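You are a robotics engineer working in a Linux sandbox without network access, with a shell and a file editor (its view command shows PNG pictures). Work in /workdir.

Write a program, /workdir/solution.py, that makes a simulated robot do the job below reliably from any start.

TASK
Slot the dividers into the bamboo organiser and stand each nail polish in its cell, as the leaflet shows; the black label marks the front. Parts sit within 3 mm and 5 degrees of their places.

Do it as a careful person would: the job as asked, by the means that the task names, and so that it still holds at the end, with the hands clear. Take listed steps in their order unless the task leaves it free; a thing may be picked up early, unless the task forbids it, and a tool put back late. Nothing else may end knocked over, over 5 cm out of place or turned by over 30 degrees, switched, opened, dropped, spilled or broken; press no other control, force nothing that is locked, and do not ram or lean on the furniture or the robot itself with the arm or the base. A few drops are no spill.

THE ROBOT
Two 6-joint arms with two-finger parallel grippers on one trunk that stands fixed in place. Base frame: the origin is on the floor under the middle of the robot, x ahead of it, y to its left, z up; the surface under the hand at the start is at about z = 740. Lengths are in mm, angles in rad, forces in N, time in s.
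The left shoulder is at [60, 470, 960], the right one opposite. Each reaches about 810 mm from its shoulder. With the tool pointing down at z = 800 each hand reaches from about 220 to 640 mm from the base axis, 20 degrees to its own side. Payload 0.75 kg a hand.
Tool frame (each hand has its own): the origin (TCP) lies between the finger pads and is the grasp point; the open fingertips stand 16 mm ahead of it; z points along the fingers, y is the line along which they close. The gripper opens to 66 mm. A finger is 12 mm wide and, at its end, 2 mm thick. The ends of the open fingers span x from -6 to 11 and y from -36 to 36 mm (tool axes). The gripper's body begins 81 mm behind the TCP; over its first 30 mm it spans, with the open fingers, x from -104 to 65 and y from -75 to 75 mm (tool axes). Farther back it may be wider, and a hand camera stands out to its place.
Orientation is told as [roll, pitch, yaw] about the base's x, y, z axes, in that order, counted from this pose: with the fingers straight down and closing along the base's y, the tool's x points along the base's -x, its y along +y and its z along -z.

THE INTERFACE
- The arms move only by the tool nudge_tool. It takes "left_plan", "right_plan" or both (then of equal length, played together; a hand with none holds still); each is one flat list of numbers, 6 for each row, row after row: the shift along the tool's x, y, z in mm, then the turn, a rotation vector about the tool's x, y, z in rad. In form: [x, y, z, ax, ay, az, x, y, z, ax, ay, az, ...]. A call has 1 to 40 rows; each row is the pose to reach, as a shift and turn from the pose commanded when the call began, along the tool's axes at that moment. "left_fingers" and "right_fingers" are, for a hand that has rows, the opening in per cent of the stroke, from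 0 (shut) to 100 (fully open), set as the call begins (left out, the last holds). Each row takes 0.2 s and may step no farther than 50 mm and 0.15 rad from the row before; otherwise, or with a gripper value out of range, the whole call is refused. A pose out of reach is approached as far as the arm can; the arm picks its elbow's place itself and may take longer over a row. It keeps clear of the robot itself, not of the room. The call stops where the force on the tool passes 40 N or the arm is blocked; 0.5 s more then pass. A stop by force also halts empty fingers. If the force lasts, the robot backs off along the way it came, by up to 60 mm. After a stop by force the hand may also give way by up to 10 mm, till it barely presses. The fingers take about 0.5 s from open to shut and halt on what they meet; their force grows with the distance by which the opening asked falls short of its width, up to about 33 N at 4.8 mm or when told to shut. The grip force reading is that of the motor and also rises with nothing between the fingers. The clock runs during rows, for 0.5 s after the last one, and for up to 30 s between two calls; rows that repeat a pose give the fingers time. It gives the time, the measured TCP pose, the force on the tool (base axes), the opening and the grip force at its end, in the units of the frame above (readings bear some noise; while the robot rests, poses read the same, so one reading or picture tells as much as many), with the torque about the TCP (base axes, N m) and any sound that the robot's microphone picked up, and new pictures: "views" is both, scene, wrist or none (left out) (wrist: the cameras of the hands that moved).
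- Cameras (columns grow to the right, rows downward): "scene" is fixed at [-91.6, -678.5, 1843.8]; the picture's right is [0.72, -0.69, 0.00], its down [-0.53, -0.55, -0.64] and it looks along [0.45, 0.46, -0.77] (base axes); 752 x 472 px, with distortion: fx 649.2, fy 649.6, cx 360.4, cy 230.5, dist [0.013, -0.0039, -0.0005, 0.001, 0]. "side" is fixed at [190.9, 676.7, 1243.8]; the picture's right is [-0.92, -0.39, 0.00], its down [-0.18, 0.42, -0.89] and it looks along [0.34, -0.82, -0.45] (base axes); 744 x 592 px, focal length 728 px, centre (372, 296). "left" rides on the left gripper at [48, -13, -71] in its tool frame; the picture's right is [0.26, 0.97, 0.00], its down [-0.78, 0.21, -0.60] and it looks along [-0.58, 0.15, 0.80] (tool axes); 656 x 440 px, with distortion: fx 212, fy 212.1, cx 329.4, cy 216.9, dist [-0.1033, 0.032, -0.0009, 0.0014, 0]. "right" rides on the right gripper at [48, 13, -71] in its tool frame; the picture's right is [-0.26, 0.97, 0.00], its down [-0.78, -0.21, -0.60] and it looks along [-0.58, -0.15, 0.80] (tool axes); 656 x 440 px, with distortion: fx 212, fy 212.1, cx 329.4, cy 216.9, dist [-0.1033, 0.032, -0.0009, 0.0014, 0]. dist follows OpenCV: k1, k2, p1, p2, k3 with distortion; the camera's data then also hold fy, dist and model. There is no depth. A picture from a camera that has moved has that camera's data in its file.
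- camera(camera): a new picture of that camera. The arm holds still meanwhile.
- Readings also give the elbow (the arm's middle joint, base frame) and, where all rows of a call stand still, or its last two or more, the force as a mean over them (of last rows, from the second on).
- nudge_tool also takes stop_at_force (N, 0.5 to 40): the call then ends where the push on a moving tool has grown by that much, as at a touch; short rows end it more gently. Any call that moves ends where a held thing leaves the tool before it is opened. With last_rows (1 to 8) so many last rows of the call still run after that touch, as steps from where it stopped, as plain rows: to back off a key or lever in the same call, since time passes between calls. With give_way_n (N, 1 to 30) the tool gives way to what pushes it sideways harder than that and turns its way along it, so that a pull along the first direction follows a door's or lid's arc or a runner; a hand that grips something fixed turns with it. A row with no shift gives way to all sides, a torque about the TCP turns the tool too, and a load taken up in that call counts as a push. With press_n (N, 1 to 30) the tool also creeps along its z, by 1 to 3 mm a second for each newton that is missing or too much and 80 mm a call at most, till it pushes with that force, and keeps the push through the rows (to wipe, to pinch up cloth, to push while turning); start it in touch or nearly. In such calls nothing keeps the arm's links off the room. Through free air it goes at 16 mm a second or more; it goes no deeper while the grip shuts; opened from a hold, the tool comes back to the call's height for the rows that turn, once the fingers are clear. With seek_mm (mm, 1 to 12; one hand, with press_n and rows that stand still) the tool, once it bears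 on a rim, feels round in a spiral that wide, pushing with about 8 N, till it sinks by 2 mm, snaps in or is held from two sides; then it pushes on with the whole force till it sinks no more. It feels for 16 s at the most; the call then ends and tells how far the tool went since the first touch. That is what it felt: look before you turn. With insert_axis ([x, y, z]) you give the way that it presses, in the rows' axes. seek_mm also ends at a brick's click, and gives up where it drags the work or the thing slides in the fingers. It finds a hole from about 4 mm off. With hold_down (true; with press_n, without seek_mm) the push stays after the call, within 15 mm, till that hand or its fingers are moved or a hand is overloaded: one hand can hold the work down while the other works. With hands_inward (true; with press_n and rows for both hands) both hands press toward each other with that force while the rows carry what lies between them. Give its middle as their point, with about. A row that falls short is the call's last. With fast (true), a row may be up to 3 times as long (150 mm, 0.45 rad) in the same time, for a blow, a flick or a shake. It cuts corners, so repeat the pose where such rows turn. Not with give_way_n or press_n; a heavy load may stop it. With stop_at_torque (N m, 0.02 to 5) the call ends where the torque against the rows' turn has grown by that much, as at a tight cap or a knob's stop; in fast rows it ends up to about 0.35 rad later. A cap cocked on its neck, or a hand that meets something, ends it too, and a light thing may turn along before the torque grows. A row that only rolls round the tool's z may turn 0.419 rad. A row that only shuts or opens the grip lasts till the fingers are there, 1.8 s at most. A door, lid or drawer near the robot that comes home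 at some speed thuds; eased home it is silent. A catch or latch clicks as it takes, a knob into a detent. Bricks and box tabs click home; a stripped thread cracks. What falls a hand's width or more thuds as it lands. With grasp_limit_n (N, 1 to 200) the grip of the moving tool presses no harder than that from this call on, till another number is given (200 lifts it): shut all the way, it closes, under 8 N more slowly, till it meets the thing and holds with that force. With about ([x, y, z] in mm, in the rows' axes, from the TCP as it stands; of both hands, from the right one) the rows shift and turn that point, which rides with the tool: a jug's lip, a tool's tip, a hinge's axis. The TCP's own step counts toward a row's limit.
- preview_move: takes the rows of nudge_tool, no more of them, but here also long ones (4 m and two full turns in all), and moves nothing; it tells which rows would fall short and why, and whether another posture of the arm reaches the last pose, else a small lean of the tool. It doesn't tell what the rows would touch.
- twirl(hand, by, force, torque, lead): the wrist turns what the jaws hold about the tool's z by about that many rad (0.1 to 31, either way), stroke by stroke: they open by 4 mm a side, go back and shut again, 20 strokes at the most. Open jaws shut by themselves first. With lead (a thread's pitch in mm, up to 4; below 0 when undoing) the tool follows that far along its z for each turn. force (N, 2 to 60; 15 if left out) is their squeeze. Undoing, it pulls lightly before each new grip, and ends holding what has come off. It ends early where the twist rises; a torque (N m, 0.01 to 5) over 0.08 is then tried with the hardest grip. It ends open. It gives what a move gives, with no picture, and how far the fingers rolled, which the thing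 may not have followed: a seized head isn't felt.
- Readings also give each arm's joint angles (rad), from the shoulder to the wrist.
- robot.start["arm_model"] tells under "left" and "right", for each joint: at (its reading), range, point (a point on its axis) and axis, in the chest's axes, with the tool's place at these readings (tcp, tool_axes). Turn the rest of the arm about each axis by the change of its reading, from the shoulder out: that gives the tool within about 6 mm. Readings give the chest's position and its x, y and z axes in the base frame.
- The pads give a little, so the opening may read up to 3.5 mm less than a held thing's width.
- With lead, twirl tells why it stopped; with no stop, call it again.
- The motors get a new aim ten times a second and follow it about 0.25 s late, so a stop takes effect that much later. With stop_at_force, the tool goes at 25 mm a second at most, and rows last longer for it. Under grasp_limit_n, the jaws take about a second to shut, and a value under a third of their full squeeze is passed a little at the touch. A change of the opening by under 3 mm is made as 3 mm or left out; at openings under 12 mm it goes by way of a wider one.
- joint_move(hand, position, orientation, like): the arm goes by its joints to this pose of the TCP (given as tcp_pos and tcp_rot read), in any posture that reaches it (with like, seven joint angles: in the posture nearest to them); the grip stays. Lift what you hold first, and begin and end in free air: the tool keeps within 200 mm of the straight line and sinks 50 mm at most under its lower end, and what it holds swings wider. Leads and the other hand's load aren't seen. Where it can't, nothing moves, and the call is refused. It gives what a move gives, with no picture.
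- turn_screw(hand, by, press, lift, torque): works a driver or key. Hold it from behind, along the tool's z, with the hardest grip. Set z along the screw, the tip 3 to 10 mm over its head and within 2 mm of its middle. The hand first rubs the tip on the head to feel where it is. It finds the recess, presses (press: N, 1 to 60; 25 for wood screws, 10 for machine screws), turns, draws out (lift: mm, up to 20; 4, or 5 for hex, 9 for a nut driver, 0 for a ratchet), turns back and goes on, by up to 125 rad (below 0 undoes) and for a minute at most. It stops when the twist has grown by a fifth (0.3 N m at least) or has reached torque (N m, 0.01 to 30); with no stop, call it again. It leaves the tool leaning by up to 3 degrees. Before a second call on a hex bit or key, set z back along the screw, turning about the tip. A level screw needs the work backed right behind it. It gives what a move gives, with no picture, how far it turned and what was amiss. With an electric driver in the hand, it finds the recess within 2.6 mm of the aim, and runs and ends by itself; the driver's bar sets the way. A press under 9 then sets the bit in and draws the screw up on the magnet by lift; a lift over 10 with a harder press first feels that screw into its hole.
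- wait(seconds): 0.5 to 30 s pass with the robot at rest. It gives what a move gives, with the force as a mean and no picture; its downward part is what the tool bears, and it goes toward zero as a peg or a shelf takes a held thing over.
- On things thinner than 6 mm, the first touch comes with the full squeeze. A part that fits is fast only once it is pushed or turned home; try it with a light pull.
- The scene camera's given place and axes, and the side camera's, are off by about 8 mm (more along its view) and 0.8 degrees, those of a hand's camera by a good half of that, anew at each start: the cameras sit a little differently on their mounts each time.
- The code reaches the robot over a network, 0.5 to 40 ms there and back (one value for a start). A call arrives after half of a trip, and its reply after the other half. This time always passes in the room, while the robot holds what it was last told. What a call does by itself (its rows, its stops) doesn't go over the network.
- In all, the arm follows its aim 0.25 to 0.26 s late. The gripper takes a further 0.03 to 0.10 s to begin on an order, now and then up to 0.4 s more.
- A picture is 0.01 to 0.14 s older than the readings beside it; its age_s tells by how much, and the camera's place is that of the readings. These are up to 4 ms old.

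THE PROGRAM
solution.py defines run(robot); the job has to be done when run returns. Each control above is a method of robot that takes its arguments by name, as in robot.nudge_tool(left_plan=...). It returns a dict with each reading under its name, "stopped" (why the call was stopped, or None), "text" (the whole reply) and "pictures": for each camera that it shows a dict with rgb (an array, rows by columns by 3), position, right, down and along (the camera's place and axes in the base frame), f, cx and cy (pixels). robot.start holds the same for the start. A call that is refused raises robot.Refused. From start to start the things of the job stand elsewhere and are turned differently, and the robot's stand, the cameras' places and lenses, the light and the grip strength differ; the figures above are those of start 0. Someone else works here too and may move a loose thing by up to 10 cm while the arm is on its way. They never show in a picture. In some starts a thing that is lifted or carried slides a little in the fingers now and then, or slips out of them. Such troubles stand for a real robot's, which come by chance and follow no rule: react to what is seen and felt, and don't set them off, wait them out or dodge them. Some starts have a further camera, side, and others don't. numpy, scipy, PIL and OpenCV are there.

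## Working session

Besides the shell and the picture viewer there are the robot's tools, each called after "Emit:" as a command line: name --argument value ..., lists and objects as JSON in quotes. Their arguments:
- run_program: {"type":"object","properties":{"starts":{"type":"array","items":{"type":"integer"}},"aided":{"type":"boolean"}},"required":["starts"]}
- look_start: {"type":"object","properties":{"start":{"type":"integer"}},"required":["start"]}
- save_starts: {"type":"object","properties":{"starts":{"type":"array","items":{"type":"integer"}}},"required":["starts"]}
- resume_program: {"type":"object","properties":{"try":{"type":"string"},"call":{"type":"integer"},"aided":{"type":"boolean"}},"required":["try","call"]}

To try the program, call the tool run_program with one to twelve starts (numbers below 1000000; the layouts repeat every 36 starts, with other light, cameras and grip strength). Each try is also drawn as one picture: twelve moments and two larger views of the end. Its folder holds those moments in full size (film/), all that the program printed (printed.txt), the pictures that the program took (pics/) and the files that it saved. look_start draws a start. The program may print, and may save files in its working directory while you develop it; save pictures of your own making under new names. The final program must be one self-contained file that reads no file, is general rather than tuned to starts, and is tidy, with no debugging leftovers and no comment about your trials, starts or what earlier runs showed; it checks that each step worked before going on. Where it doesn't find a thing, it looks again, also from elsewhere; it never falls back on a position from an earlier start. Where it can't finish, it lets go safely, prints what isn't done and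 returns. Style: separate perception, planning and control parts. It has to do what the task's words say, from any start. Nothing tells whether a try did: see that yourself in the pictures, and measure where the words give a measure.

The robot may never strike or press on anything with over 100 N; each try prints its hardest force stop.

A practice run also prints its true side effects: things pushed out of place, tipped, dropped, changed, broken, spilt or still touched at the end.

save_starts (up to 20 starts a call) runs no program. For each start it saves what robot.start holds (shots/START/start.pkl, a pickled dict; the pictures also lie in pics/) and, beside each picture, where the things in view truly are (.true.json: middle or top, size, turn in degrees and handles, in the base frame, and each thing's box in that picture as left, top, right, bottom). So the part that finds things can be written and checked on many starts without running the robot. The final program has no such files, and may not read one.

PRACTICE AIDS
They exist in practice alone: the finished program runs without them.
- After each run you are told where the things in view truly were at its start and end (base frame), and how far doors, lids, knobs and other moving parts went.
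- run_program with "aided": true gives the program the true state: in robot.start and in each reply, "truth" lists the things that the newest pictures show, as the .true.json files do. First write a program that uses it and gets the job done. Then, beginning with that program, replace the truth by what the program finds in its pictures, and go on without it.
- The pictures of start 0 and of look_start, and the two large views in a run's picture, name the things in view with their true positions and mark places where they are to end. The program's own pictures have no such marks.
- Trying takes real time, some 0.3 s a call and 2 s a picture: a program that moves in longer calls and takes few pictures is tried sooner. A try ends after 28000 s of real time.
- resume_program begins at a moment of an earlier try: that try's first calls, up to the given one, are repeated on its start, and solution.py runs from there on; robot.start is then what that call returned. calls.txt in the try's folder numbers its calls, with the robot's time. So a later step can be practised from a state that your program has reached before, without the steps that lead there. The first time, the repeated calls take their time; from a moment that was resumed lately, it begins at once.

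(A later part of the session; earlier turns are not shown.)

```bash
cd /workdir && cat src/50_scene.py src/60_planning.py
```

```text
# --------------------------------------------------------------------------------------------------
# Perception, part 3: what stands where. Things are frames in the estimate that have a shape.
# --------------------------------------------------------------------------------------------------

SIDES = ("left", "right")
JOINT_OFFSETS = np.diag(np.array([0.025, 0.015, 0.015, 0.045, 0.025, 0.05]) ** 2)
WOBBLE = spread(0.7, 0.15)
DIVIDER_KINDS = {f"divider {i + 1}": kind for i, kind in enumerate(RACK_KINDS)}
RACK_PLACES = {name: pose((0, (i - 3) * RACK_PITCH, TRAY_FLOOR + DIVIDER_HEIGHT)) for i, name in enumerate(DIVIDER_KINDS)}


def title(name):
    return f"the {name} bottle" if name in CELLS else f"a {DIVIDER_KINDS[name]} divider" if name in DIVIDER_KINDS else f"the {name}"


def level_spread(shift, degrees):
    return spread((shift, shift, 0.2), (0.05, 0.05, degrees))


def pivot_spread(fingers, shift, degrees):
    """The covariance of a held thing that slides between the pads and pivots about them."""
    effect = adjoint(fingers @ pose((3, 0, 8)))
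    return effect @ spread((shift, 0.1, shift), (0.3, degrees, 0.3)) @ effect.T


def told_tool(reply, side):
    rotation = Rotation.from_euler("xyz", reply[f"{side}_tcp_rot"]).as_matrix()
    return pose(reply[f"{side}_tcp_pos"], rotation @ DOWNWARD)


def told_camera(picture):
    axes = np.array([picture["right"], picture["down"], picture["along"]]).T
    return pose(picture["position"], Rotation.from_matrix(axes).as_matrix())


class Scene(Estimate):
    def __init__(self, start):
        super().__init__()
        self.chains, self.angles, self.opening, self.shapes, self.lost = {}, {}, {}, {}, set()
        self.put("table", None, pose((0, 0, TABLE)), spread((0, 0, 2), 0.05))
        chest = pose(start["chest position"], np.array(start["chest axes"]).T)
        for side in SIDES:
            self.chains[side] = Chain(start["arm_model"][side], chest)
            self.put_arm(f"{side} arm", self.chains[side], JOINT_OFFSETS)
            self.put(f"{side} tool", f"{side} arm", np.eye(4), WOBBLE)
            self.put(f"{side} fingers", f"{side} tool", np.eye(4), spread(0.2, 0.15))
            mount = inverse(told_tool(start, side)) @ told_camera(start["pictures"][side])
            self.put(f"{side} camera", f"{side} tool", mount, spread((3.5, 3.5, 6.5), 0.4))
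        self.fixed_cameras = [name for name in start["pictures"] if name not in SIDES]
        for name in self.fixed_cameras:
            self.put(f"{name} camera", None, told_camera(start["pictures"][name]), spread((8, 8, 14), 0.8))
        self.read(start)

    def read(self, reply):
        """Takes over the joints' and the grippers' readings."""
        for side in SIDES:
            angles = self.chains[side].refine(np.array(reply[f"{side}_joint angles"])[Chain.JOINTS], reply[f"{side}_tcp_pos"])
            travel = np.abs(angles - self.angles.get(side, angles)).max()
            if travel > 0.002:
                self.fade(f"{side} tool", 0.85 * np.exp(-travel / 0.3), WOBBLE)
            self.angles[side], self.opening[side] = angles, reply[f"{side}_gripper_width"]
            self.frames[f"{side} arm"].read(angles)

    def view(self, picture, camera):
        """A picture made ready for fitting; empty fingers in it tell how the camera sits on its hand."""
        view = View(picture, f"{camera} camera")
        if camera in SIDES:
            if not self.held(camera) and self.opening[camera] > 15:
                fit = Fit(view, finger_shape(self.opening[camera]), *self.predict(f"{camera} fingers", view.camera), [])
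                if fit.share > 0.75:
                    self.learn(f"{camera} fingers", view.camera, fit)
            view.mask_fingers(self.pose(f"{camera} tool", view.camera), self.opening[camera])
        return view

    def parent(self, name):
        return self.frames[name].parent

    def held(self, side):
        return next((name for name in self.shapes if self.parent(name) == f"{side} fingers"), None)

    def lose(self, name):
        """Gives up a thing's pose, but for where it was last."""
        self.place(name, "table", self.pose(name), spread(10, 3))
        self.lost.add(name)

    def place(self, name, parent, where, covariance):
        """Puts a thing at a pose in the base frame, to move with the parent from now on."""
        self.put(name, parent, inverse(self.pose(parent)) @ where, covariance)

    def obstacles(self, but):
        """Points on all things that stand about, but for one."""
        return np.vstack([apply(self.pose(name), shape.surface()) for name, shape in self.shapes.items()
                          if name != but and name not in self.lost])

    def members(self, name):
        """The things whose edges are fitted together under this name."""
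        carried = [other for other in DIVIDER_KINDS if other in self.shapes and self.parent(other) == name]
        return carried + [name] * (name in self.shapes)

    def shape(self, name):
        members = self.members(name)
        if members == [name]:
            return self.shapes[name]
        return joined([(self.shapes[member], self.pose(member, name)) for member in members])

    def fit(self, view, name):
        members = self.members(name)
        others = [(shape, self.pose(other, view.camera)) for other, shape in self.shapes.items()
                  if other not in members and other not in self.lost]
        others += [(hand_shape(self.opening[side]), self.pose(f"{side} tool", view.camera))
                   for side in SIDES if view.camera != f"{side} camera"]
        guess, covariance = self.predict(name, view.camera)
        return Fit(view, self.shape(name), guess, 1.5 * covariance, others)

    def track(self, view, name):
        """Refines a thing's pose: True if it is seen there, False if it is not, None if it is out of view."""
        fit = self.fit(view, name)
        if fit.in_view < 15:
            return None
        if fit.share < 0.55:
            return False
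        self.learn(name, view.camera, fit)
        return True

    def _try_poses(self, view, name, poses, covariance, least):
        """Puts a thing at the best of some proposed poses, if that fits well; else leaves all as it was."""
        before = dict(self.frames), self.covariance.copy()
        best = None
        for where in poses:
            self.place(name, "table", where, covariance)
            fit = self.fit(view, name)
            if fit.share > 0.6 and fit.count >= least and (best is None or fit.count * fit.share > best[0]):
                best = fit.count * fit.share, where, fit
        if best is None:
            self.frames, self.covariance = before
            return False
        self.place(name, "table", best[1], covariance + spread((60, 60, 0), (0, 0, 0 if name in CELLS else 20)))
        self.learn(name, view.camera, best[2])
        self.lost.discard(name)
        return True

    def find(self, view, name):
        """Searches the whole picture for a thing that stands on the table or on a tray."""
        camera = self.pose(view.camera)
        new = not self.knows(name)
        if new:
            self._introduce(name)
        if name in CELLS:
            found = self._try_poses(view, name, propose_bottles(view, camera, [name])[name],
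                                    spread((10, 10, 2), (0.3, 0.3, 0)), 15)
        else:
            height = TABLE + (DIVIDER_HEIGHT + TRAY_FLOOR / 2) * (name in DIVIDER_KINDS)
            poses = propose_wood(view, camera, self.shape(name), height)
            if not new:
                poses = [nearest_half_turn(where, self.pose(name)) for where in poses]
            covariance = spread((14, 14, 2.5), (0.3, 0.3, 5)) if name in DIVIDER_KINDS else level_spread(14, 5)
            found = self._try_poses(view, name, poses, covariance, 30 if name in DIVIDER_KINDS else 80)
        if new and not found:
            for member in self.members(name):
                del self.shapes[member]
        return found

    def _introduce(self, name):
        self.put(name, "table", np.eye(4), np.zeros((6, 6)))
        if name == "rack":
            for divider, kind in DIVIDER_KINDS.items():
                self.put(divider, "rack", RACK_PLACES[divider], spread((0.7, 0.4, 0.2), (0.5, 0.1, 0.2)))
                self.shapes[divider] = DIVIDERS[kind]
        else:
            self.shapes[name] = BottleShape(name) if name in CELLS else ORGANISER

    def knows(self, name):
        return name in self.frames and bool(self.members(name))

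    def label_side(self, view):
        """1 if the label is seen on the organiser's front wall, -1 if on its back wall, else 0."""
        place, darkness = self.pose("organiser", view.camera), {}
        for side in (1, -1):
            x = -side * (ORGANISER_HALF[0] - WALL / 2)
            pixels = view.project(apply(place, [[(x, y, RIM) for y in (-19, -16, 16, 19)],
                                                [(x, y, RIM) for y in (-55, -45, 45, 55)]]))
            if view.is_free(pixels).all():
                middle, beside = np.median(view.sample(pixels)[..., 0], axis=1)
                darkness[side] = 1 - middle / beside
        side = max(darkness, key=darkness.get, default=0)
        return side if side and darkness[side] > 0.25 else 0


def nearest_half_turn(where, reference):
    """The pose, or the same turned by half a turn about its z, whichever is nearer to the reference."""
    return where if where[:3, 0] @ reference[:3, 0] >= 0 else where @ flat_pose(0, 0, 0, np.pi)
# --------------------------------------------------------------------------------------------------
# Planning: grips, and where the organiser has to stand for the left hand to reach all its slots and
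# the right hand all its cells.
# --------------------------------------------------------------------------------------------------

HALF_TURN = flat_pose(0, 0, 0, np.pi)
TILTS = np.radians([10, 15, 20, 25, 30, 34, 38, 42])
EASY_REACH = 18.0
DIVIDER_LIFT, BOTTLE_CARRY = 62.0, TABLE + FLOOR + BOTTLE_HEIGHT + 20
STAND_FRONT, STAND_TOP = 188.0, 845.0
HAND_CORNERS = np.array([(x, side * y, z) for x, y, z in ((67, 28, -71), (40, 75, -81), (-40, 75, -81), (-115, 25, -95))
                         for side in (-1, 1)], float)
MOST_EFFORT = 48.0
WALL_OPENING, DIVIDER_OPENING, BOTTLE_OPENING, BOTTLE_RELEASE = 38.0, 20.0, 44.0, 32.0


def edge_grip(along, tilt, depth):
    """The tool's pose for holding a top edge that runs along x, the fingers centred on a point of it."""
    return tool_pose((along + (5 + depth) * np.sin(tilt), 0, -depth), 0, tilt)


def divider_grip(kind, tilt):
    """Dividers are held deep, and midway between two notches, so that the fingers end up inside cells."""
    return edge_grip(0 if kind == "long" else -PITCH / 2, tilt, 15 if tilt < 0.48 else 10)


def bottle_grip(tilt):
    """The tool's pose, in the bottle's frame, with the pads on the middle of its cap."""
    return tool_pose((0, 0, 60), 0, tilt) @ pose((-3.5, 0, -8))


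def wall_grips(side):
    """The tool's poses, in the organiser's frame, for holding either side wall; the least tilted first."""
    return [facing @ pose((0, (1 if side == "left" else -1) * (ORGANISER_HALF[1] - 6), RIM)) @ edge_grip(x, tilt, 4)
            for tilt in TILTS for x in (-0.5 * PITCH, 0.5 * PITCH, -1.5 * PITCH) for facing in (np.eye(4), HALF_TURN)]


def strain(chain, tools, lift):
    """The overreach with the tool at these poses or lifted from them; infinite on the robot's stand."""
    lifted = tools + pose(Z * lift) - np.eye(4)
    corners = (tools[..., None, :3, :3] @ HAND_CORNERS[:, :, None])[..., 0] + tools[..., None, :3, 3]
    on_stand = ((corners[..., 0] < STAND_FRONT) & (corners[..., 2] < STAND_TOP)).any(-1)
    return np.where(on_stand, np.inf, np.maximum(chain.overreach(tools), chain.overreach(lifted)))


def effort(overreach, tilt):
    """A cost that prefers an upright tool and a bent arm."""
    return np.where(overreach > 0, np.inf, np.degrees(tilt) + 1.2 * np.maximum(overreach + EASY_REACH, 0))


def divider_strain(chain, places, kind, tilt):
    """The strain of holding a divider at these poses by the nearer of its two possible grips."""
    return np.min([strain(chain, places @ half @ divider_grip(kind, tilt), DIVIDER_LIFT)
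                   for half in (np.eye(4), HALF_TURN)], axis=0)


def bottle_strain(chain, feet, tilt):
    """The strain of holding a bottle at these feet, or carrying it over them, with the tool facing away from the shoulder."""
    out, _, up = apply(bottle_grip(tilt), chain.wrist)
    radius = np.linalg.norm(feet[..., :2] - chain.shoulder[:2], axis=-1) + out
    return np.maximum(*[chain.excess(radius, foot + up - chain.shoulder[2]) for foot in (TABLE + FLOOR, BOTTLE_CARRY)])


def best_tilt(strain_at):
    costs = [effort(strain_at(tilt), tilt) for tilt in TILTS]
    return TILTS[int(np.argmin(costs))] if np.isfinite(min(costs)) else None


def easier_way(chain, place, grip):
    """A divider's pose or the same turned end for end, whichever is the easier to reach with this grip."""
    return min((place, place @ HALF_TURN), key=lambda option: strain(chain, option @ grip, DIVIDER_LIFT))


def plan_divider(chain, kind, source, slot):
    """A grip that serves both where the divider stands and in its slot, or None."""
    tilt = best_tilt(lambda t: max(divider_strain(chain, place, kind, t) for place in (source, slot)))
    return None if tilt is None else divider_grip(kind, tilt)


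def entry_pose(kind, inset, near, far):
    """A divider in its slot's frame: drawn back by inset from the near wall, its ends this high over the rim."""
    half = DIVIDER_HALF[kind]
    return pose((inset - half, 0, near), turn(Y, (near - far) / (2 * half))) @ pose((half, 0, DIVIDER_HEIGHT))


def crowding(tools, opening, points):
    """For each pose of the tool, how deep the nearest of some points lies in the hand, with 3 mm to spare."""
    near = points[cKDTree(tools[:, :3, 3]).query(points)[0] < 190]
    boxes, depths = hand_shape(opening).boxes, np.zeros(len(tools))
    for index, tool in enumerate(tools if len(near) else ()):
        local = apply(inverse(tool), near)[:, None]
        depths[index] = max(0.0, 3 + np.minimum(local - boxes[:, 0], boxes[:, 1] - local).min(-1).max())
    return depths


def bottle_costs(chain, tools, opening, obstacles):
    """The cost of holding a standing bottle with the tool at each of these poses."""
    aside = wrap(np.arctan2(tools[:, 1, 2], tools[:, 0, 2]) - heading(chain, tools[0, :3, 3]))
    costs = effort(strain(chain, tools, BOTTLE_CARRY - TABLE - FLOOR), 0) + 6 * np.abs(aside)
    costs[np.abs(aside) > 1.2] = np.inf
    costs[np.isfinite(costs)] += 5 * crowding(tools[np.isfinite(costs)], opening, obstacles) if np.isfinite(costs).any() else 0
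    return costs


def plan_bottle(chain, source, cell, obstacles):
    """The tool's pose for taking a bottle, and the bottle's pose in its cell: turned as it stood, if that can be."""
    angles = np.radians(np.arange(0, 360, 10))
    turns = np.array([flat_pose(0, 0, 0, angle) for angle in angles])
    turning = 30 * np.minimum(np.abs(wrap(angles[:, None] - angles)), 0.5)
    best = np.inf, None
    for tilt in TILTS[2:]:
        grips = turns @ bottle_grip(tilt)
        costs = (np.degrees(tilt) + turning + bottle_costs(chain, source @ grips, BOTTLE_OPENING, obstacles)[:, None]
                 + bottle_costs(chain, cell @ grips, BOTTLE_RELEASE, obstacles))
        taken, put = np.unravel_index(costs.argmin(), costs.shape)
        if costs[taken, put] < best[0]:
            best = costs[taken, put], (source @ grips[taken], turns[put] @ inverse(turns[taken]))
    return best[1]


def heading(chain, point):
    return np.arctan2(*(point[:2] - chain.shoulder[:2])[::-1])


def rectangle(place, half):
    return apply(place, [(x * half[0], y * half[1], 0) for x, y in ((1, 1), (-1, 1), (-1, -1), (1, -1))])[:, :2]


def clearance(places, obstacles):
    """The gap between the organiser at each of these poses and the nearest of some convex outlines or the stand."""
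    local = np.c_[rectangle(np.eye(4), ORGANISER_HALF), np.zeros(4), np.ones(4)]
    corners = (places[..., None, :2, :] @ local[:, :, None])[..., 0]
    gaps = [corners[..., 0].min(-1) - STAND_FRONT + 22]
    for outline in obstacles:
        normals = np.broadcast_to(unit((np.roll(outline, 1, 0) - outline)[:, ::-1] * (1, -1)), places.shape[:-2] + outline.shape)
        axes = np.concatenate([places[..., :2, :2], np.swapaxes(normals, -1, -2)], -1)
        own, other = corners @ axes, outline @ axes
        gaps.append(np.maximum(own.min(-2) - other.max(-2), other.min(-2) - own.max(-2)).max(-1))
    return np.min(gaps, axis=0)


def wall_costs(chain, side, places):
    """The effort of each wall grip (first axis) with the organiser at each pose."""
    costs = []
    for grip in wall_grips(side):
        tools = places @ grip
        outward = np.where(tools[..., 0, 0] < 0, 0, np.inf)
        costs.append(effort(strain(chain, tools, 30), np.arccos(-grip[2, 2])) + outward)
    return np.array(costs)


def plan_wall_grips(chains, path):
    """A grip for each hand that serves for as much of the path as can be, and how many poses that is."""
    costs = {side: np.maximum.accumulate(wall_costs(chains[side], side, path), axis=1) for side in SIDES}
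    count = min(np.isfinite(costs[side]).sum(1).max() for side in SIDES)
    return {side: wall_grips(side)[costs[side][:, count - 1].argmin()] for side in SIDES}, count


def stage_efforts(chains, places, stage):
    """The least effort of putting in each part of a stage (first axis) with the organiser at each pose."""
    if stage == "bottles":
        strains = [[bottle_strain(chains["right"], (places @ cell)[..., :3, 3], tilt) for tilt in TILTS] for cell in CELLS.values()]
    else:
        strains = [[divider_strain(chains["left"], places @ slot, kind, tilt) for tilt in TILTS] for kind, slot in SLOTS if kind == stage]
    return np.array([np.min([effort(s, tilt) for s, tilt in zip(by_tilt, TILTS)], axis=0) for by_tilt in strains])


class SlideMap:
    """The poses to which both hands can slide the organiser past the obstacles, and the best ways there."""

    GRID = np.arange(296, 700, 8.0), np.arange(-256, 200, 8.0), np.radians(np.arange(-70, 41, 5))
    SCALE = np.array([1, 1, 130])

    def __init__(self, chains, start, obstacles):
        self.chains, self.height = chains, start[2, 3]
        self.facing = np.eye(4) if start[0, 0] > 0 else HALF_TURN
        cells = np.vstack([self._cell(start), list(itertools.product(*self.GRID))])
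        places = np.tile(pose(Z * self.height), (len(cells), 1, 1))
        places[:, :2, 3], places[:, :3, :3] = cells[:, :2], Rotation.from_rotvec(np.outer(cells[:, 2], Z)).as_matrix()
        room = clearance(places, obstacles)
        free = room > min(4, room[0] - 4)
        for side in SIDES:
            free[free] = np.isfinite(wall_costs(chains[side], side, places[free])).any(0)
        free[0] = True
        self.cells, self.places, self.room = cells[free], places[free] @ self.facing, room[free]
        first, second = cKDTree(self.cells * self.SCALE).query_pairs(18.5, output_type="ndarray").T
        length = np.linalg.norm((self.cells[first] - self.cells[second]) * self.SCALE, axis=1) + 0.01
        tightness = np.maximum(18 - np.minimum(self.room[first], self.room[second]), 0)
        graph = coo_matrix((length * (1 + (tightness / 8) ** 2), (first, second)), (len(self.cells),) * 2)
        self.travel, self.previous = dijkstra(graph, directed=False, indices=0, return_predecessors=True)

    def _cell(self, place):
        return np.r_[place[:2, 3], yaw_of(place @ self.facing)]

    def path(self, goal):
        """Poses from the start to the goal, or as near to it as the organiser gets."""
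        misses = np.linalg.norm((self.cells - self._cell(goal)) * self.SCALE, axis=1)
        index = np.where(np.isfinite(self.travel), misses, np.inf).argmin()
        cells = [self._cell(goal)] if misses[index] < 12 else []
        while index >= 0:
            cells.insert(0, self.cells[index])
            index = self.previous[index]
        cells = np.array(cells)
        for _ in range(3):
            cells[1:-1] = (cells[:-2] + cells[1:-1] + cells[2:]) / 3
        return np.array([flat_pose(x, y, self.height, yaw) @ self.facing for x, y, yaw in cells])

    def workplace(self, stages):
        """The pose that suits the first stage and as many after it as can be, or None."""
        usable = np.isfinite(self.travel) & (self.room > 7)
        places = self.places[usable]
        travel = (self.travel[usable] / 25 + np.maximum(15 - self.room[usable], 0)
                  + 5 * np.abs(self.cells[usable, 2] - self.cells[0, 2]))
        by_stage = [stage_efforts(self.chains, places, stage) for stage in stages]
        for count in range(len(stages), 0, -1):
            efforts = np.concatenate(by_stage[:count])
            costs = np.where(efforts.max(0) < MOST_EFFORT - 8, (efforts.max(0) + efforts.mean(0)) / 2 + travel, np.inf)
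            if np.isfinite(costs).any():
                return places[costs.argmin()]
        return None


def viewpoint(chain, point, distance, tilt=0.15, aside=0.0):
    """The tool's pose for its camera to look down at a point from about this distance."""
    return tool_pose(point, heading(chain, point) + aside, tilt) @ pose((0.2 * distance - 48, 0, 71 - distance))


def watching_pose(side, point, distance=300.0):
    """The tool's pose for the free hand's camera to look across at a point from its own side of the table."""
    yaw = np.radians(110) * (1 if side == "right" else -1)
    return tool_pose(point + turn(Z, yaw) @ (85 - distance, 0, 0.57 * distance), yaw, np.radians(55))
```

```bash
cd /workdir && cat src/70_control.py dev/hooks.py
```

```text
# --------------------------------------------------------------------------------------------------
# Control, part 1: moving the soft arms. A joint rests short of its aim by a lag that depends on the
# way it last moved; the lags are learnt on the go and put into the rows.
# --------------------------------------------------------------------------------------------------

class Trouble(Exception):
    """A step that did not work."""


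class Arm:
    SAG = np.array([0, 8, 3, 0, 0, 0]) / 1000
    FRICTION = np.array([2, 16, 6, 2, 3, 2.5]) / 1000
    LEAST_STEP = 0.0012

    def __init__(self, side, scene):
        self.side, self.scene, self.chain = side, scene, scene.chains[side]
        self.lag = {1: self.SAG - self.FRICTION, -1: self.SAG + self.FRICTION}
        self.way = np.zeros(6)
        self.in_step = False
        self.aim = self.angles - self.SAG

    @property
    def angles(self):
        return self.scene.angles[self.side]

    @property
    def tool(self):
        return self.scene.pose(f"{self.side} tool")

    def solve(self, goal, near=None):
        """The joint readings at which the tool truly is at the goal, or None."""
        offsets = self.scene.frames[f"{self.side} arm"].offsets
        end = goal @ inverse(self.scene.frames[f"{self.side} tool"].local)
        angles = self.chain.solve(end, (self.angles if near is None else near) + offsets)
        return None if angles is None else angles - offsets

    def course(self, goals):
        """Joint readings for a series of tool poses; those out of reach on the way are bridged."""
        known, course = [-1], [self.angles]
        for index, goal in enumerate(goals):
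            angles = self.solve(goal, course[-1])
            if angles is not None:
                known.append(index)
                course.append(angles)
        if known[-1] != len(goals) - 1:
            raise Trouble(f"the {self.side} hand cannot reach {np.round(goals[-1][:3, 3])}")
        return np.array([np.interp(range(len(goals)), known, joint) for joint in np.transpose(course)]).T

    @property
    def slack_aim(self):
        return self.angles - (self.lag[1] + self.lag[-1]) / 2

    def eased(self, goal, point):
        """The goal, leant slightly about a point so that the stiff joints need not move the wrist in or out."""
        now, then = (apply(place, self.chain.wrist) - self.chain.shoulder for place in (self.tool, goal))
        lean = (np.hypot(*now[:2]) - np.hypot(*then[:2])) / (then + self.chain.shoulder - point)[2]
        leant = turn_about(point, unit(np.cross(Z, then)), np.clip(lean, -0.018, 0.018)) @ goal
        return leant if self.chain.overreach(leant) < 2 else goal

    def swung(self, goal, anchor, point, shift):
        """The goal, turned by the wrist alone about an anchor so that a point moves sideways, to the anchor's left."""
        axis = unit(apply(goal, self.chain.wrist) - anchor)
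        return turn_about(anchor, axis, shift / np.linalg.norm(np.cross(axis, point - anchor))) @ goal

    def aims(self, course):
        """The aims that make the joints follow a course. A joint with no way to go only stops pressing."""
        held, self.way, aims = self.angles.copy(), np.zeros(6), []
        self.began = held.copy()
        resting = np.clip(held - self.aim, self.lag[1], self.lag[-1])
        for angles in course:
            moves = np.abs(angles - held) > self.LEAST_STEP
            self.way = np.where(moves, np.sign(angles - held), self.way)
            held = np.where(moves | ((angles - held) * self.way > 0), angles, held)
            aims.append(held - np.where(self.way > 0, self.lag[1], np.where(self.way < 0, self.lag[-1], resting)))
        return aims

    def rows(self, aims):
        """The rows of one call, which count from the pose aimed at so far."""
        start = inverse(self.chain.forward(self.aim)[0])
        self.aim = aims[-1]
        return [float(value) for aim in aims for value in pose_twist(start @ self.chain.forward(aim)[0])]

    def step_size(self, first, second):
        """How many rows a change of aim needs at the least."""
        step = gap(self.chain.forward(first)[0], self.chain.forward(second)[0])
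        return max(np.linalg.norm(step[:3]) / 45, np.linalg.norm(step[3:]) / 0.13, np.abs(second - first).max() / 0.2)

    def learn_lags(self):
        lags = self.angles - self.aim
        stuck = (self.angles - self.began) * self.way < 0.002
        for joint in np.flatnonzero(self.way):
            way = int(self.way[joint])
            surprise = lags[joint] - self.lag[way][joint]
            if not stuck[joint]:
                self.lag[way][joint] += 0.7 * surprise
                self.lag[-way][joint] += 0.2 * surprise
            elif surprise * way < 0:
                self.lag[way][joint] += surprise
        middle = (self.lag[1] + self.lag[-1]) / 2
        friction = np.clip(middle - self.lag[1], 0.0005, 2.5 * self.FRICTION)
        self.lag = {1: middle - friction, -1: middle + friction}


class Body:
    """Both arms, their grippers and the cameras. A move that is stopped, or loses its load, raises Trouble."""

    def __init__(self, robot, scene):
        self.robot, self.scene = robot, scene
        self.arms = {side: Arm(side, scene) for side in SIDES}
        self.reply = robot.start

    def tool(self, side):
        return self.arms[side].tool

    def _call(self, control, sides, **arguments):
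        before = dict(self.scene.opening)
        self.reply = control(**arguments)
        self.scene.read(self.reply)
        stopped = self.reply["stopped"] or ("a pose was out of reach" if "out of reach" in self.reply["text"] else None)
        for side in sides if stopped else ():
            self.arms[side].aim, self.arms[side].in_step = self.arms[side].slack_aim, False
        for side in SIDES:
            name = self.scene.held(side)
            if name and self.scene.opening[side] < before[side] / 3:
                self.scene.lose(name)
                raise Trouble(f"{title(name)} slipped out of the fingers")
        if stopped:
            raise Trouble(stopped)

    def get_in_step(self, side):
        """Goes by the joints to where the hand is, which tells exactly what the arm aims at."""
        arm = self.arms[side]
        arm.aim, arm.in_step = arm.slack_aim, True
        place = arm.chain.forward(arm.aim)[0]
        try:
            self._call(self.robot.joint_move, [side], hand=side, position=place[:3, 3].tolist(),
                       orientation=Rotation.from_matrix(place[:3, :3] @ DOWNWARD).as_euler("xyz").tolist(),
                       like=np.insert(arm.aim, 2, 0).tolist())
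        except self.robot.Refused:
            arm.in_step = False

    def play(self, aims, openings=None, **options):
        """Plays aims for one or both arms, in as many rows and calls as they need."""
        rows = {side: [] for side in aims}
        last = {side: self.arms[side].aim for side in aims}
        for row in zip(*aims.values()):
            count = int(max(self.arms[side].step_size(last[side], aim) for side, aim in zip(aims, row))) + 1
            for side, aim in zip(aims, row):
                rows[side] += [last[side] + (aim - last[side]) * (i + 1) / count for i in range(count)]
                last[side] = aim
        options.update({f"{side}_fingers": 100 * opening / FULL_OPENING for side, opening in (openings or {}).items()})
        for first in range(0, len(next(iter(rows.values()))), 40):
            plans = {f"{side}_plan": self.arms[side].rows(rows[side][first:first + 40]) for side in aims}
            self._call(self.robot.nudge_tool, aims, **plans, **options)

    def follow(self, goals, free=True, openings=None, rest=1):
        """Takes the tools through series of poses, one a row. Lags are learnt where nothing is touched."""
        courses = {side: self.arms[side].course(poses) for side, poses in goals.items()}
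        aims = {side: self.arms[side].aims(course) for side, course in courses.items()}
        self.play({side: rows + rows[-1:] * rest for side, rows in aims.items()}, openings)
        for side in goals if free else ():
            self.arms[side].learn_lags()

    def move(self, goals, step=30.0, **options):
        """Moves the tools in straight lines, through a list of poses or to one, at up to step mm a row."""
        corners = {side: [self.tool(side)] + (goal if isinstance(goal, list) else [goal]) for side, goal in goals.items()}
        poses = {side: [] for side in goals}
        for side, points in corners.items():
            for start, end in zip(points, points[1:]):
                count = int(1.5 * np.linalg.norm(gap(start, end) * Chain.LEVER) / step) + 2
                poses[side] += [blend(start, end, (1 - np.cos(np.pi * (i + 1) / count)) / 2) for i in range(count)]
        longest = max(map(len, poses.values()))
        self.follow({side: rows + rows[-1:] * (longest - len(rows)) for side, rows in poses.items()}, **options)

    def descend(self, goals, heights, tip=(0, 0, 0), step=10.0):
        """Brings a point of the tool down to these heights over its goal in turn, each step mending the last."""
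        for height in heights:
            stops = {side: shifted(goal, Z * height) for side, goal in goals.items()}
            self.move({side: self.arms[side].eased(stop, apply(stop, tip)) for side, stop in stops.items()}, step=step)

    def fingers(self, openings, **options):
        """Opens or shuts grippers with the arms at rest."""
        aims = {side: self.arms[side].aims([self.arms[side].angles] * 4) for side in openings}
        self.play(aims, openings, **options)

    def look(self, cameras):
        pictures = [self.robot.camera(camera=camera)["pictures"][camera] for camera in cameras]
        return [self.scene.view(picture, camera) for picture, camera in zip(pictures, cameras)]
# ---- development hooks (not part of the final program)
import pickle as _pk, os as _os, copy as _copy, time as _time, traceback as _tb
np.set_printoptions(precision=2,suppress=True,linewidth=200)
import json as _json, builtins as _b
_OPT=_json.load(open('/workdir/dev/opts.json')); _out=open('dbg.txt','w')
def print(*a,**k): _b.print(*a,file=_out,flush=True,**k)
_S=dict(n=0,log=[],looks=[],fits=[],truth=None,moves=[])
class _Robot:
    def __init__(s,r): s.r=r; s.start=r.start; s.Refused=r.Refused
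    def __getattr__(s,k):
        f=getattr(s.r,k)
        def g(**kw):
            o=f(**kw); _S['n']+=1
            _S['log'].append((k,kw,{a:b for a,b in o.items() if a!='pictures'}))
            if o.get('truth'): _S['truth']=o['truth']
            if 'out of reach' in o['text'] or 'thud' in o['text'] or 'sound' in o['text'] or 'heard' in o['text']: print('[%d] !!'%_S['n'],k,o['stopped'],[l for l in o['text'].split('\n') if not l.startswith(('left_','right_','chest','time'))and 'joints allow' not in l])
            return o
        return g
def _versus(names):
    sc=_S.get('scene'); T=_S['truth']; org=[t for t in T or [] if 'organiser' in t['name']]
    if not org or not sc.knows('organiser'): return ''
    O=flat_pose(*org[0]['centre'][:2],740,np.radians(org[0]['yaw']+90)); out=''
    for n in dict.fromkeys(names):
        if n in('organiser','rack') or not sc.knows(n) or sc.parent(n)=='table': continue
        e=apply(sc.pose(n,'organiser'),Z*(39 if n in CELLS else -20)); w=apply(O,e)
        t=min([t for t in T if ('bottle' in t['name'])==(n in CELLS)],key=lambda t:np.linalg.norm(t['centre']-w))
        out+='| %s true-est %s tilt %s'%(n[:3]+n[-1],(t['centre']-w).round(1),t['tilt'])
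    return out
def _flush():
    if _S['fits']:
        v=_S['fits'][0][0]; im=cv2.resize(v.rgb[:,:,::-1].astype(np.uint8),None,fx=1.5,fy=1.5,interpolation=cv2.INTER_CUBIC); txt=''
        for _,name,f in _S['fits']:
            txt+=' %s %.2f/%d s%.1f'%(name[:3]+name[-1],f.share,f.in_view,getattr(f,'surprise',-1))
            for p,g in zip(getattr(f,'pixels',[]),getattr(f,'good',[])): cv2.circle(im,tuple(int(round(16*c)) for c in (p+.5)*1.5-.5),14,(255,0,0) if g else (0,0,255),-1,cv2.LINE_AA,4)
        cv2.putText(im,'%d'%v.n+txt[:110],(5,im.shape[0]-8),0,0.55,(0,255,255),1,cv2.LINE_AA); cv2.imwrite('d%03d.jpg'%v.n,im,[1,88])
        print('   [%d] %s:%s'%(v.n,v.camera[:5],txt[:150]),_versus([n for _,n,f in _S['fits']]))
    _S['fits']=[]
_fit=Scene.fit
def _fit2(self,view,name):
    f=_fit(self,view,name)
    if _S['fits'] and _S['fits'][0][0] is not view: _flush()
    _S['fits'].append((view,name,f)); return f
Scene.fit=_fit2
_look=Body.look
def _look2(self,cameras):
    _flush(); vs=_look(self,cameras); _S['scene']=self.scene
    sc=_copy.copy(self.scene); sc.frames={k:_copy.copy(f) for k,f in sc.frames.items()}; sc.covariance=sc.covariance.copy()
    for k in ('angles','opening','shapes'): setattr(sc,k,dict(getattr(sc,k)))
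    for i,v in enumerate(vs):
        v.n=_S['n']-len(vs)+1+i
        _S['looks'].append((v.n,cameras[i],{k:(dict(vars(f),chain=None),type(f).__name__) for k,f in sc.frames.items()},sc.covariance.astype(np.float32),sc.angles,sc.opening,list(sc.shapes)))
    return vs
Body.look=_look2
_follow=Body.follow
def _follow2(self,goals,free=True,**kw):
    _flush(); n0=_S['n']; want={s:self.arms[s].solve(g[-1]) if len(g)<6 else self.arms[s].course(g)[-1] for s,g in goals.items()}; q0={s:self.arms[s].angles for s in goals}
    r=_follow(self,goals,free,**kw)
    for s,g in goals.items():
        a=self.arms[s]; _S['moves'].append((_S['n'],s,free,q0[s],want[s],a.angles,a.aim,a.way,gap(g[-1],a.tool)))
    return r
Body.follow=_follow2
_mis=Job.misfit
def _mis2(self,name,slot):
    import sys as _s
    _flush(); m=_mis(self,name,slot); print('      %-11s along %.1f side %s up %s F %s'%(_s._getframe(1).f_code.co_name,m[0,0],m[1].round(1),m[2].round(1),self.body.reply['left_ft_force'])); return m
Job.misfit=_mis2
_off=Job.offset
def _off2(self,c):
    import sys as _s
    _flush(); m=_off(self,c); print('      %-11s %s %s'%(_s._getframe(1).f_code.co_name,c,m.round(1))); return m
Job.offset=_off2
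def _ti(self,*a): Exception.__init__(self,*a); _flush(); print('[%d] TROUBLE'%_S['n'],*a)
Trouble.__init__=_ti
def _wrap(name):
    f=getattr(Job,name)
    def g(self,*a,**k):
        _flush(); print('[%d] t=%.0f %s'%(_S['n'],self.body.reply['time'],name),*[x for x in a if isinstance(x,(str,list))])
        _S[name]=_S.get(name,0)+1
        if _S[name]>_OPT.get(name,99): raise SystemError('dev stop')
        try: return f(self,*a,**k)
        finally: _flush()
    setattr(Job,name,g)
for _n in ('survey','slide','take_divider','put_divider','take_bottle','put_bottle','recover','search','find_divider'):
    if hasattr(Job,_n): _wrap(_n)
_run=run
def run(robot):
    t=_time.time(); c=_time.process_time()
    try: _run(_Robot(robot))
    except Exception: print(_tb.format_exc())
    _flush(); print('calls',_S['n'],'looks',len(_S['looks']),'real %.0f cpu %.0f'%(_time.time()-t,_time.process_time()-c))
    _b.print(''.join(l[:110].rstrip()+'\n' for l in open('dbg.txt').readlines() if 'TROUBLE' in l or 'Error' in l or l.startswith(('calls','Not done')))[-900:])
    _pk.dump(dict(start={k:v for k,v in robot.start.items() if k!='pictures'},log=_S['log'],looks=_S['looks'],moves=_S['moves']),open('log.pkl','wb'))
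```

```bash
cd /workdir && cat src/80_job.py
```

```text
# --------------------------------------------------------------------------------------------------
# Control, part 2: the job, step by step. A step starts from what the scene holds, checks its result
# and raises Trouble if that is amiss; the hands are then made safe and the step is tried again.
# --------------------------------------------------------------------------------------------------

SAFE_HEIGHT = TABLE + 130
TRIES = 8
LOOKOUTS = ((500, 230, 1030, 0.0, 0.2), (540, 340, 990, -0.3, 0.1), (400, 190, 1040, 0.0, 0.5), (330, 180, 1030, 0.0, 0.0),
            (380, 420, 1030, 0.3, 0.1))


def lookout_pose(side, x, y, z, yaw, tilt):
    sign = 1 if side == "left" else -1
    return tool_pose((x, sign * y, z), sign * yaw, tilt)


def distance(first, second):
    return np.linalg.norm(gap(first, second) * Chain.LEVER)


class Job:
    def __init__(self, robot):
        self.scene = Scene(robot.start)
        self.body = Body(robot, self.scene)
        self.tray, self.chosen, self.turns = None, {}, {}

    # Looking

    def observe(self, cameras, names):
        """Takes a picture with each camera and refines the named things; gives those that were seen."""
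        views = self.body.look(cameras)
        return {name for view in views for name in names if self.scene.track(view, name)}

    def expect(self, cameras, name):
        """Makes sure where a thing stands: where it was, else elsewhere in these pictures, else from the lookouts."""
        views = self.body.look(cameras)
        seen = [name not in self.scene.lost and self.scene.track(view, name) for view in views]
        if True not in seen and False in seen and not any(self.scene.find(view, name) for view in views):
            self.search([name])

    def search(self, names):
        """Looks from one lookout after another until the named things are found."""
        missing = list(names)
        for lookout in LOOKOUTS:
            free = [side for side in SIDES if not self.scene.held(side)]
            self.travel({side: lookout_pose(side, *lookout) for side in free}, {side: FULL_OPENING for side in free})
            for side, view in zip(SIDES, self.body.look(SIDES)):
                for name in names:
                    if name not in missing:
                        self.scene.track(view, name)
                    elif lookout != LOOKOUTS[0] or (name in CELLS) == (side == "right") or name == "organiser":
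                        if self.scene.find(view, name):
                            missing.remove(name)
            if not missing:
                return
        raise Trouble("not found: " + ", ".join(map(title, missing)))

    def survey(self):
        self.search(["organiser", "rack", *CELLS])
        feet = np.array([self.scene.pose(colour)[:2, 3] for colour in CELLS])
        self.tray = rectangle(pose((*(feet.max(0) + feet.min(0)) / 2, 0)), np.ptp(feet, axis=0) / 2 + 41)

    def watch(self, side, shift, degrees):
        """Looks from both hands at the organiser and at what this hand holds, which may have slid in it."""
        scene, name = self.scene, self.scene.held(side)
        scene.loosen(name, pivot_spread(scene.pose(f"{side} fingers", name), shift, degrees))
        scene.loosen("organiser", level_spread(1.0, 0.3))
        views = self.body.look(SIDES[::-1] if side == "left" else SIDES)
        if not any([scene.track(view, "organiser") for view in views]):
            if not any(scene.find(view, "organiser") for view in views):
                self.search(["organiser"])
            raise Trouble("the organiser has been moved")
        if not any([scene.track(view, name) for view in views]):
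            scene.loosen(name, pivot_spread(scene.pose(f"{side} fingers", name), 10, 10))
            if not any([scene.track(view, name) for view in views]):
                raise Trouble(f"{title(name)} is not seen in the fingers")

    # Moving

    def within_reach(self, side, goal):
        """The pose, leant away from the shoulder by as little as brings it within reach."""
        chain = self.scene.chains[side]
        axis = turn(Z, heading(chain, goal[:3, 3])) @ -Y
        leant = (pose(goal[:3, 3], turn(axis, angle) @ goal[:3, :3]) for angle in np.radians(np.arange(0, 40)))
        return next((place for place in leant if chain.overreach(place) < 0), goal)

    def raised(self, side, place, rise):
        return self.within_reach(side, shifted(place, Z * rise))

    def travel(self, goals, openings=None, height=SAFE_HEIGHT):
        """Takes hands to poses by way of a safe height."""
        routes = {}
        for side, goal in goals.items():
            start = self.body.tool(side)
            far = np.linalg.norm(gap(start, goal)[[0, 1, 3, 4, 5]] * (1, 1, 100, 100, 100)) > 15
            routes[side] = [self.raised(side, place, height - place[2, 3])
                            for place in (start, goal) if far and place[2, 3] < height - 3] + [goal]
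        self.body.move(routes, openings=openings)

    def reach_for(self, name, plan, opening, aside=None):
        """Brings open fingers down round a thing, following it if it is moved. The plan gives the tools' poses."""
        for _ in range(TRIES):
            before, goals = self.scene.pose(name), plan()
            self.travel({**(aside or {}), **{side: self.raised(side, goal, 65) for side, goal in goals.items()}},
                        {**{side: FULL_OPENING for side in aside or {}}, **{side: opening for side in goals}})
            grips = {side: inverse(before) @ goal for side, goal in goals.items()}
            for heights in ((28,), (10, 0)):
                self.expect(list(goals), name)
                after = self.scene.pose(name) if name not in CELLS else pose(self.scene.pose(name)[:3, 3], before[:3, :3])
                if distance(before, after) > 15 or any(distance(self.body.tool(side), goals[side]) > 150 for side in goals):
                    break
                self.body.descend({side: after @ grip for side, grip in grips.items()}, heights)
            else:
                return
        raise Trouble(f"{title(name)} does not stay where it is seen")

    def recover(self):
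        """Lets go of whatever is not carried, and lifts both hands clear."""
        body, scene = self.body, self.scene
        low = [side for side in SIDES if body.tool(side)[2, 3] < SAFE_HEIGHT - 15]
        shut = [side for side in low if not scene.held(side) and scene.opening[side] < 19]
        if shut:
            body.fingers({side: scene.opening[side] + 14 for side in shut})
        if low:
            body.move({side: self.raised(side, body.tool(side), SAFE_HEIGHT - body.tool(side)[2, 3]) for side in low},
                      step=15, free=False)
        for side in SIDES:
            if not body.arms[side].in_step:
                body.get_in_step(side)

    # Sliding the organiser

    def slide_map(self):
        return SlideMap(self.scene.chains, self.scene.pose("organiser"), [rectangle(self.scene.pose("rack"), RACK_HALF), self.tray])

    def slide(self, goal, tolerance):
        """Takes the organiser by its side walls and slides it over the table."""
        body, scene = self.body, self.scene

        def route():
            path = self.slide_map().path(goal)
            grips, count = plan_wall_grips(scene.chains, path)
            if count < 2:
                raise Trouble("there is no free way for the organiser")
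            return path[:count], {side: scene.pose("organiser") @ grip for side, grip in grips.items()}

        for _ in range(4):
            if distance(scene.pose("organiser"), goal) < tolerance:
                return
            self.reach_for("organiser", lambda: route()[1], WALL_OPENING)
            path = route()[0]
            body.fingers({side: 0 for side in SIDES})
            if not all(7 < scene.opening[side] < 15 for side in SIDES):
                raise Trouble("the organiser's walls are not in the fingers")
            grips = {side: scene.pose(f"{side} tool", "organiser") for side in SIDES}
            places = [blend(a, b, part) for a, b in zip([scene.pose("organiser"), *path[1:]], path[1:]) for part in (0.5, 1)]
            try:
                body.follow({side: [place @ grips[side] for place in places] for side in SIDES}, free=False, rest=2)
            finally:
                moved = blend(*[body.tool(side) @ inverse(grips[side]) for side in SIDES], 0.5)
                scene.place("organiser", "table", flat_pose(*moved[:2, 3], path[0][2, 3], yaw_of(moved)), level_spread(5, 2))
            body.fingers({side: WALL_OPENING for side in SIDES})
            body.move({side: self.raised(side, body.tool(side), 70) for side in SIDES})
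            self.expect(SIDES, "organiser")
        raise Trouble("the organiser does not slide to where it is wanted")

    def prepare(self, stages):
        """Slides the organiser to where the first of these stages can be done, unless it stands well."""
        if stage_efforts(self.scene.chains, self.scene.pose("organiser"), stages[0]).max() > MOST_EFFORT:
            goal = self.slide_map().workplace(stages)
            if goal is None:
                raise Trouble("there is no place for the organiser within reach")
            self.slide(goal, 10.0)

    # Dividers

    def misfit(self, name, slot):
        """A divider's two bottom corners in its slot's frame: how far along it, sideways and over the rim they are."""
        ends = np.outer((-1, 1), X * DIVIDER_HALF[DIVIDER_KINDS[name]])
        place = nearest_half_turn(self.scene.pose(name, "organiser"), slot)
        return (apply(inverse(slot) @ place, ends - Z * DIVIDER_HEIGHT) - ends).T

    def take_divider(self, name, slot):
        body, scene, chain = self.body, self.scene, self.scene.chains["left"]
        support = scene.parent(name) if scene.parent(name) != "table" else name

        def plan():
            grip = plan_divider(chain, DIVIDER_KINDS[name], scene.pose(name), scene.pose("organiser") @ slot)
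            if grip is None:
                raise Trouble(f"{title(name)} is out of reach")
            return {"left": easier_way(chain, scene.pose(name), grip) @ grip}

        watcher = watching_pose("right", (scene.pose("organiser") @ slot)[:3, 3] + Z * 20)
        self.reach_for(support, plan, DIVIDER_OPENING, {"right": watcher})
        body.fingers({"left": 0})
        if not 1.5 < scene.opening["left"] < 7:
            scene.lose(name)
            raise Trouble(f"{title(name)} is not in the fingers")
        fingers = scene.pose("left fingers")
        local = inverse(fingers) @ nearest_half_turn(scene.pose(name), fingers @ pose(rotation=DOWNWARD))
        local = pose(local[:3, 3] * (1, 0, 1), turn(Y, np.arctan2(-local[2, 0], local[0, 0])))
        scene.put(name, "left fingers", local, spread((1.5, 0.3, 1.2), (0.7, 0.7, 0.3)))
        body.move({"left": shifted(body.tool("left"), Z * DIVIDER_LIFT)}, step=15)

    def feel_in(self, name, start, end, way, offset=0.0):
        """Lowers one end of the held divider while swinging it from side to side, so that it finds its groove."""
        arm, corner = self.body.arms["left"], X * way * DIVIDER_HALF[DIVIDER_KINDS[name]] - Z * DIVIDER_HEIGHT
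        held, goals = self.scene.pose(name, "left tool"), []
        for part in np.arange(1, 19) / 18:
            tool = blend(start, end, part)
            point, anchor = apply(tool @ held, [corner, corner * (-1, 1, 1)])
            goals.append(arm.swung(tool, anchor, point, way * offset + 3.0 * np.sin(3 * np.pi * part)))
        self.body.follow({"left": goals}, free=False)

    def put_divider(self, name, slot):
        """Sets the near end into its groove and draws it against the wall, then lowers the far end into its own."""
        body, scene, kind = self.body, self.scene, DIVIDER_KINDS[name]
        organiser = scene.pose("organiser")
        slot = inverse(organiser) @ easier_way(scene.chains["left"], organiser @ slot, scene.pose("left tool", name))

        def tool_at(inset, near, far):
            return scene.pose("organiser") @ slot @ entry_pose(kind, inset, near, far) @ scene.pose("left tool", name)

        def eased(tool):
            return body.arms["left"].eased(tool, apply(tool @ scene.pose(name, "left tool"), (-DIVIDER_HALF[kind], 0, -DIVIDER_HEIGHT)))

        self.travel({"left": tool_at(2, 34, 52), "right": watching_pose("right", (organiser @ slot)[:3, 3] + Z * 20)},
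                    height=TABLE + RIM + 60)
        body.move({"left": tool_at(2, 24, 42)}, step=8)
        self.watch("left", 6, 4)
        along, aside, above = self.misfit(name, slot)
        if max(abs(along[0] - 2), *np.abs(aside), abs(above[0] - 24), abs(above[1] - 42)) > 8:
            raise Trouble(f"{title(name)} is not over its slot")
        for height in (12, 4):
            body.move({"left": eased(tool_at(2, height, height + 18))}, step=6)
        self.feel_in(name, eased(tool_at(2, 4, 22)), eased(tool_at(2, -11, 7)), -1)
        self.watch("left", 0.7, 3)
        if self.misfit(name, slot)[2, 0] > -4.5:
            raise Trouble(f"{title(name)} does not find its first groove")
        body.move({"left": tool_at(-2.5, -9, 4)}, step=5, free=False)
        self.feel_in(name, tool_at(-2.5, -9, 4), tool_at(-2.5, -9, -10), 1, -self.misfit(name, slot)[1, 1])
        self.watch("left", 0.7, 3)
        if self.misfit(name, slot)[2].max() > -2.5:
            raise Trouble(f"{title(name)} does not find its second groove")
        body.move({"left": tool_at(0, -41, -41)}, step=6, free=False)
        scene.place(name, "organiser", scene.pose(name), spread((0.6, 0.4, 3), (0.3, 1.5, 0.2)))
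        scene.loosen("organiser", level_spread(1.5, 0.5))
        body.fingers({"left": DIVIDER_OPENING})
        body.move({"left": self.raised("left", body.tool("left"), 80)}, step=20)

    def is_seated(self, name, slot):
        if name not in self.observe(SIDES[::-1], ["organiser", name]):
            self.scene.lose(name)
            raise Trouble(f"{title(name)} is not seen in its slot")
        along, aside, above = self.misfit(name, slot)
        seated = max(*np.abs(along), *np.abs(aside)) < 4 and above.max() + DIVIDER_HEIGHT < 2.5
        if seated:
            self.scene.put(name, "organiser", slot, spread((0.3, 0.2, 0.1), 0.1))
        return seated

    def find_divider(self, name, slot):
        """Looks for a divider that has left the fingers: in the rack, in its slot, or standing elsewhere."""
        scene = self.scene
        for parent, place, covariance in (("rack", RACK_PLACES[name], spread((12, 0.7, 1), (1, 1, 0.5))),
                                          ("organiser", slot, spread((2, 1.5, 10), (1, 4, 0.7)))):
            where = scene.pose(parent) @ place
            self.travel({"left": self.raised("left", tool_pose(where[:3, 3], heading(scene.chains["left"], where[:3, 3]), 0.4), 110)},
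                        {"left": FULL_OPENING})
            view, = self.body.look(["left"])
            scene.put(name, parent, place, covariance)
            if scene.track(view, name):
                scene.lost.discard(name)
                return
            scene.lose(name)
        raise Trouble(f"{title(name)} is lost")

    def fit_divider(self, index):
        scene, (kind, slot) = self.scene, SLOTS[index]
        if index not in self.chosen:
            self.chosen[index] = next(name for name in DIVIDER_KINDS if DIVIDER_KINDS[name] == kind and name not in self.chosen.values())
        name = self.chosen[index]
        if name in scene.lost:
            self.find_divider(name, slot)
        if scene.parent(name) == "organiser" and self.is_seated(name, slot):
            return
        if scene.held("left") != name:
            self.prepare(["long", "short", "bottles"][kind == "short":])
            self.take_divider(name, slot)
        self.put_divider(name, slot)
        if not self.is_seated(name, slot):
            raise Trouble(f"{title(name)} does not go all the way down")

    # Bottles

    def cell(self, colour):
        return self.scene.pose("organiser") @ CELLS[colour]

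    def take_bottle(self, colour):
        body, scene = self.body, self.scene

        def plan():
            found = plan_bottle(scene.chains["right"], scene.pose(colour), self.cell(colour), scene.obstacles(colour))
            if found is None:
                raise Trouble(f"{title(colour)} is out of reach")
            self.turns[colour] = found[1]
            return {"right": found[0]}

        self.reach_for(colour, plan, BOTTLE_OPENING, {"left": watching_pose("left", apply(self.cell(colour), Z * 50))})
        body.fingers({"right": 0})
        if not 12 < scene.opening["right"] < 21:
            scene.lose(colour)
            raise Trouble(f"{title(colour)} is not in the fingers")
        local = scene.pose(colour, "right fingers")
        local[1, 3] -= apply(local, Z * 60)[1]
        scene.put(colour, "right fingers", local, spread((2, 2, 1.5), (1.5, 1.5, 0)))

    def put_bottle(self, colour):
        body, scene = self.body, self.scene

        def tool_at(height):
            return self.cell(colour) @ pose(Z * height) @ self.turns[colour] @ scene.pose("right tool", colour)

        self.travel({"right": tool_at(RIM + 22), "left": watching_pose("left", apply(self.cell(colour), Z * 50))},
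                    height=BOTTLE_CARRY + scene.pose("right tool", colour)[2, 3])
        body.move({"right": tool_at(RIM + 12)}, step=10)
        self.watch("right", 5, 3)
        if np.linalg.norm(self.offset(colour) - Z * (RIM + 12)) > 10:
            raise Trouble(f"{title(colour)} is not over its cell")
        foot = scene.pose(colour, "right tool")[:3, 3]
        for heights in ((RIM - 3, 22, 11, 2.5), (16, 9, 2.5), (16, 9, 2.5)):
            body.descend({"right": tool_at(0)}, heights, foot)
            if np.hypot(*self.offset(colour)[:2]) < 1.1:
                break
        standing = flat_pose(*scene.pose(colour, "organiser")[:2, 3], FLOOR, yaw_of(self.turns[colour]))
        scene.put(colour, "organiser", standing, spread((2, 2, 0.3), (0.5, 0.5, 0)))
        body.fingers({"right": BOTTLE_RELEASE})
        body.move({"right": self.raised("right", body.tool("right"), 70)}, step=15)

    def offset(self, colour):
        return self.scene.pose(colour, "organiser")[:3, 3] - CELLS[colour][:3, 3]

    def stands(self, colour):
        if colour not in self.observe(SIDES, ["organiser", colour]):
            self.scene.lose(colour)
            raise Trouble(f"{title(colour)} is not seen in its cell")
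        return np.linalg.norm(self.offset(colour)) < 2.0

    def stand_bottle(self, colour):
        if colour in self.scene.lost:
            self.expect(["right"], colour)
        if self.scene.held("right") != colour:
            self.prepare(["bottles"])
            self.take_bottle(colour)
        self.put_bottle(colour)
        if not self.stands(colour):
            raise Trouble(f"{title(colour)} is not in the middle of its cell")

    # The whole job

    def attempt(self, step, *arguments):
        for count in range(TRIES):
            try:
                if count:
                    self.recover()
                return step(*arguments)
            except Trouble as trouble:
                reason = trouble
        raise reason

    def do(self):
        self.recover()
        self.attempt(self.survey)
        home = self.scene.pose("organiser")
        for index in range(len(SLOTS)):
            self.attempt(self.fit_divider, index)
        for colour in CELLS:
            self.attempt(self.stand_bottle, colour)
        self.attempt(self.slide, home, 10.0)
        self.travel({side: lookout_pose(side, *LOOKOUTS[0]) for side in SIDES})
        self.observe(SIDES, ["organiser", *CELLS])
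        for colour in CELLS:
            self.offset(colour)


def run(robot):
    job = Job(robot)
    try:
        job.do()
    except Trouble as trouble:
        print("Not done:", trouble)
```

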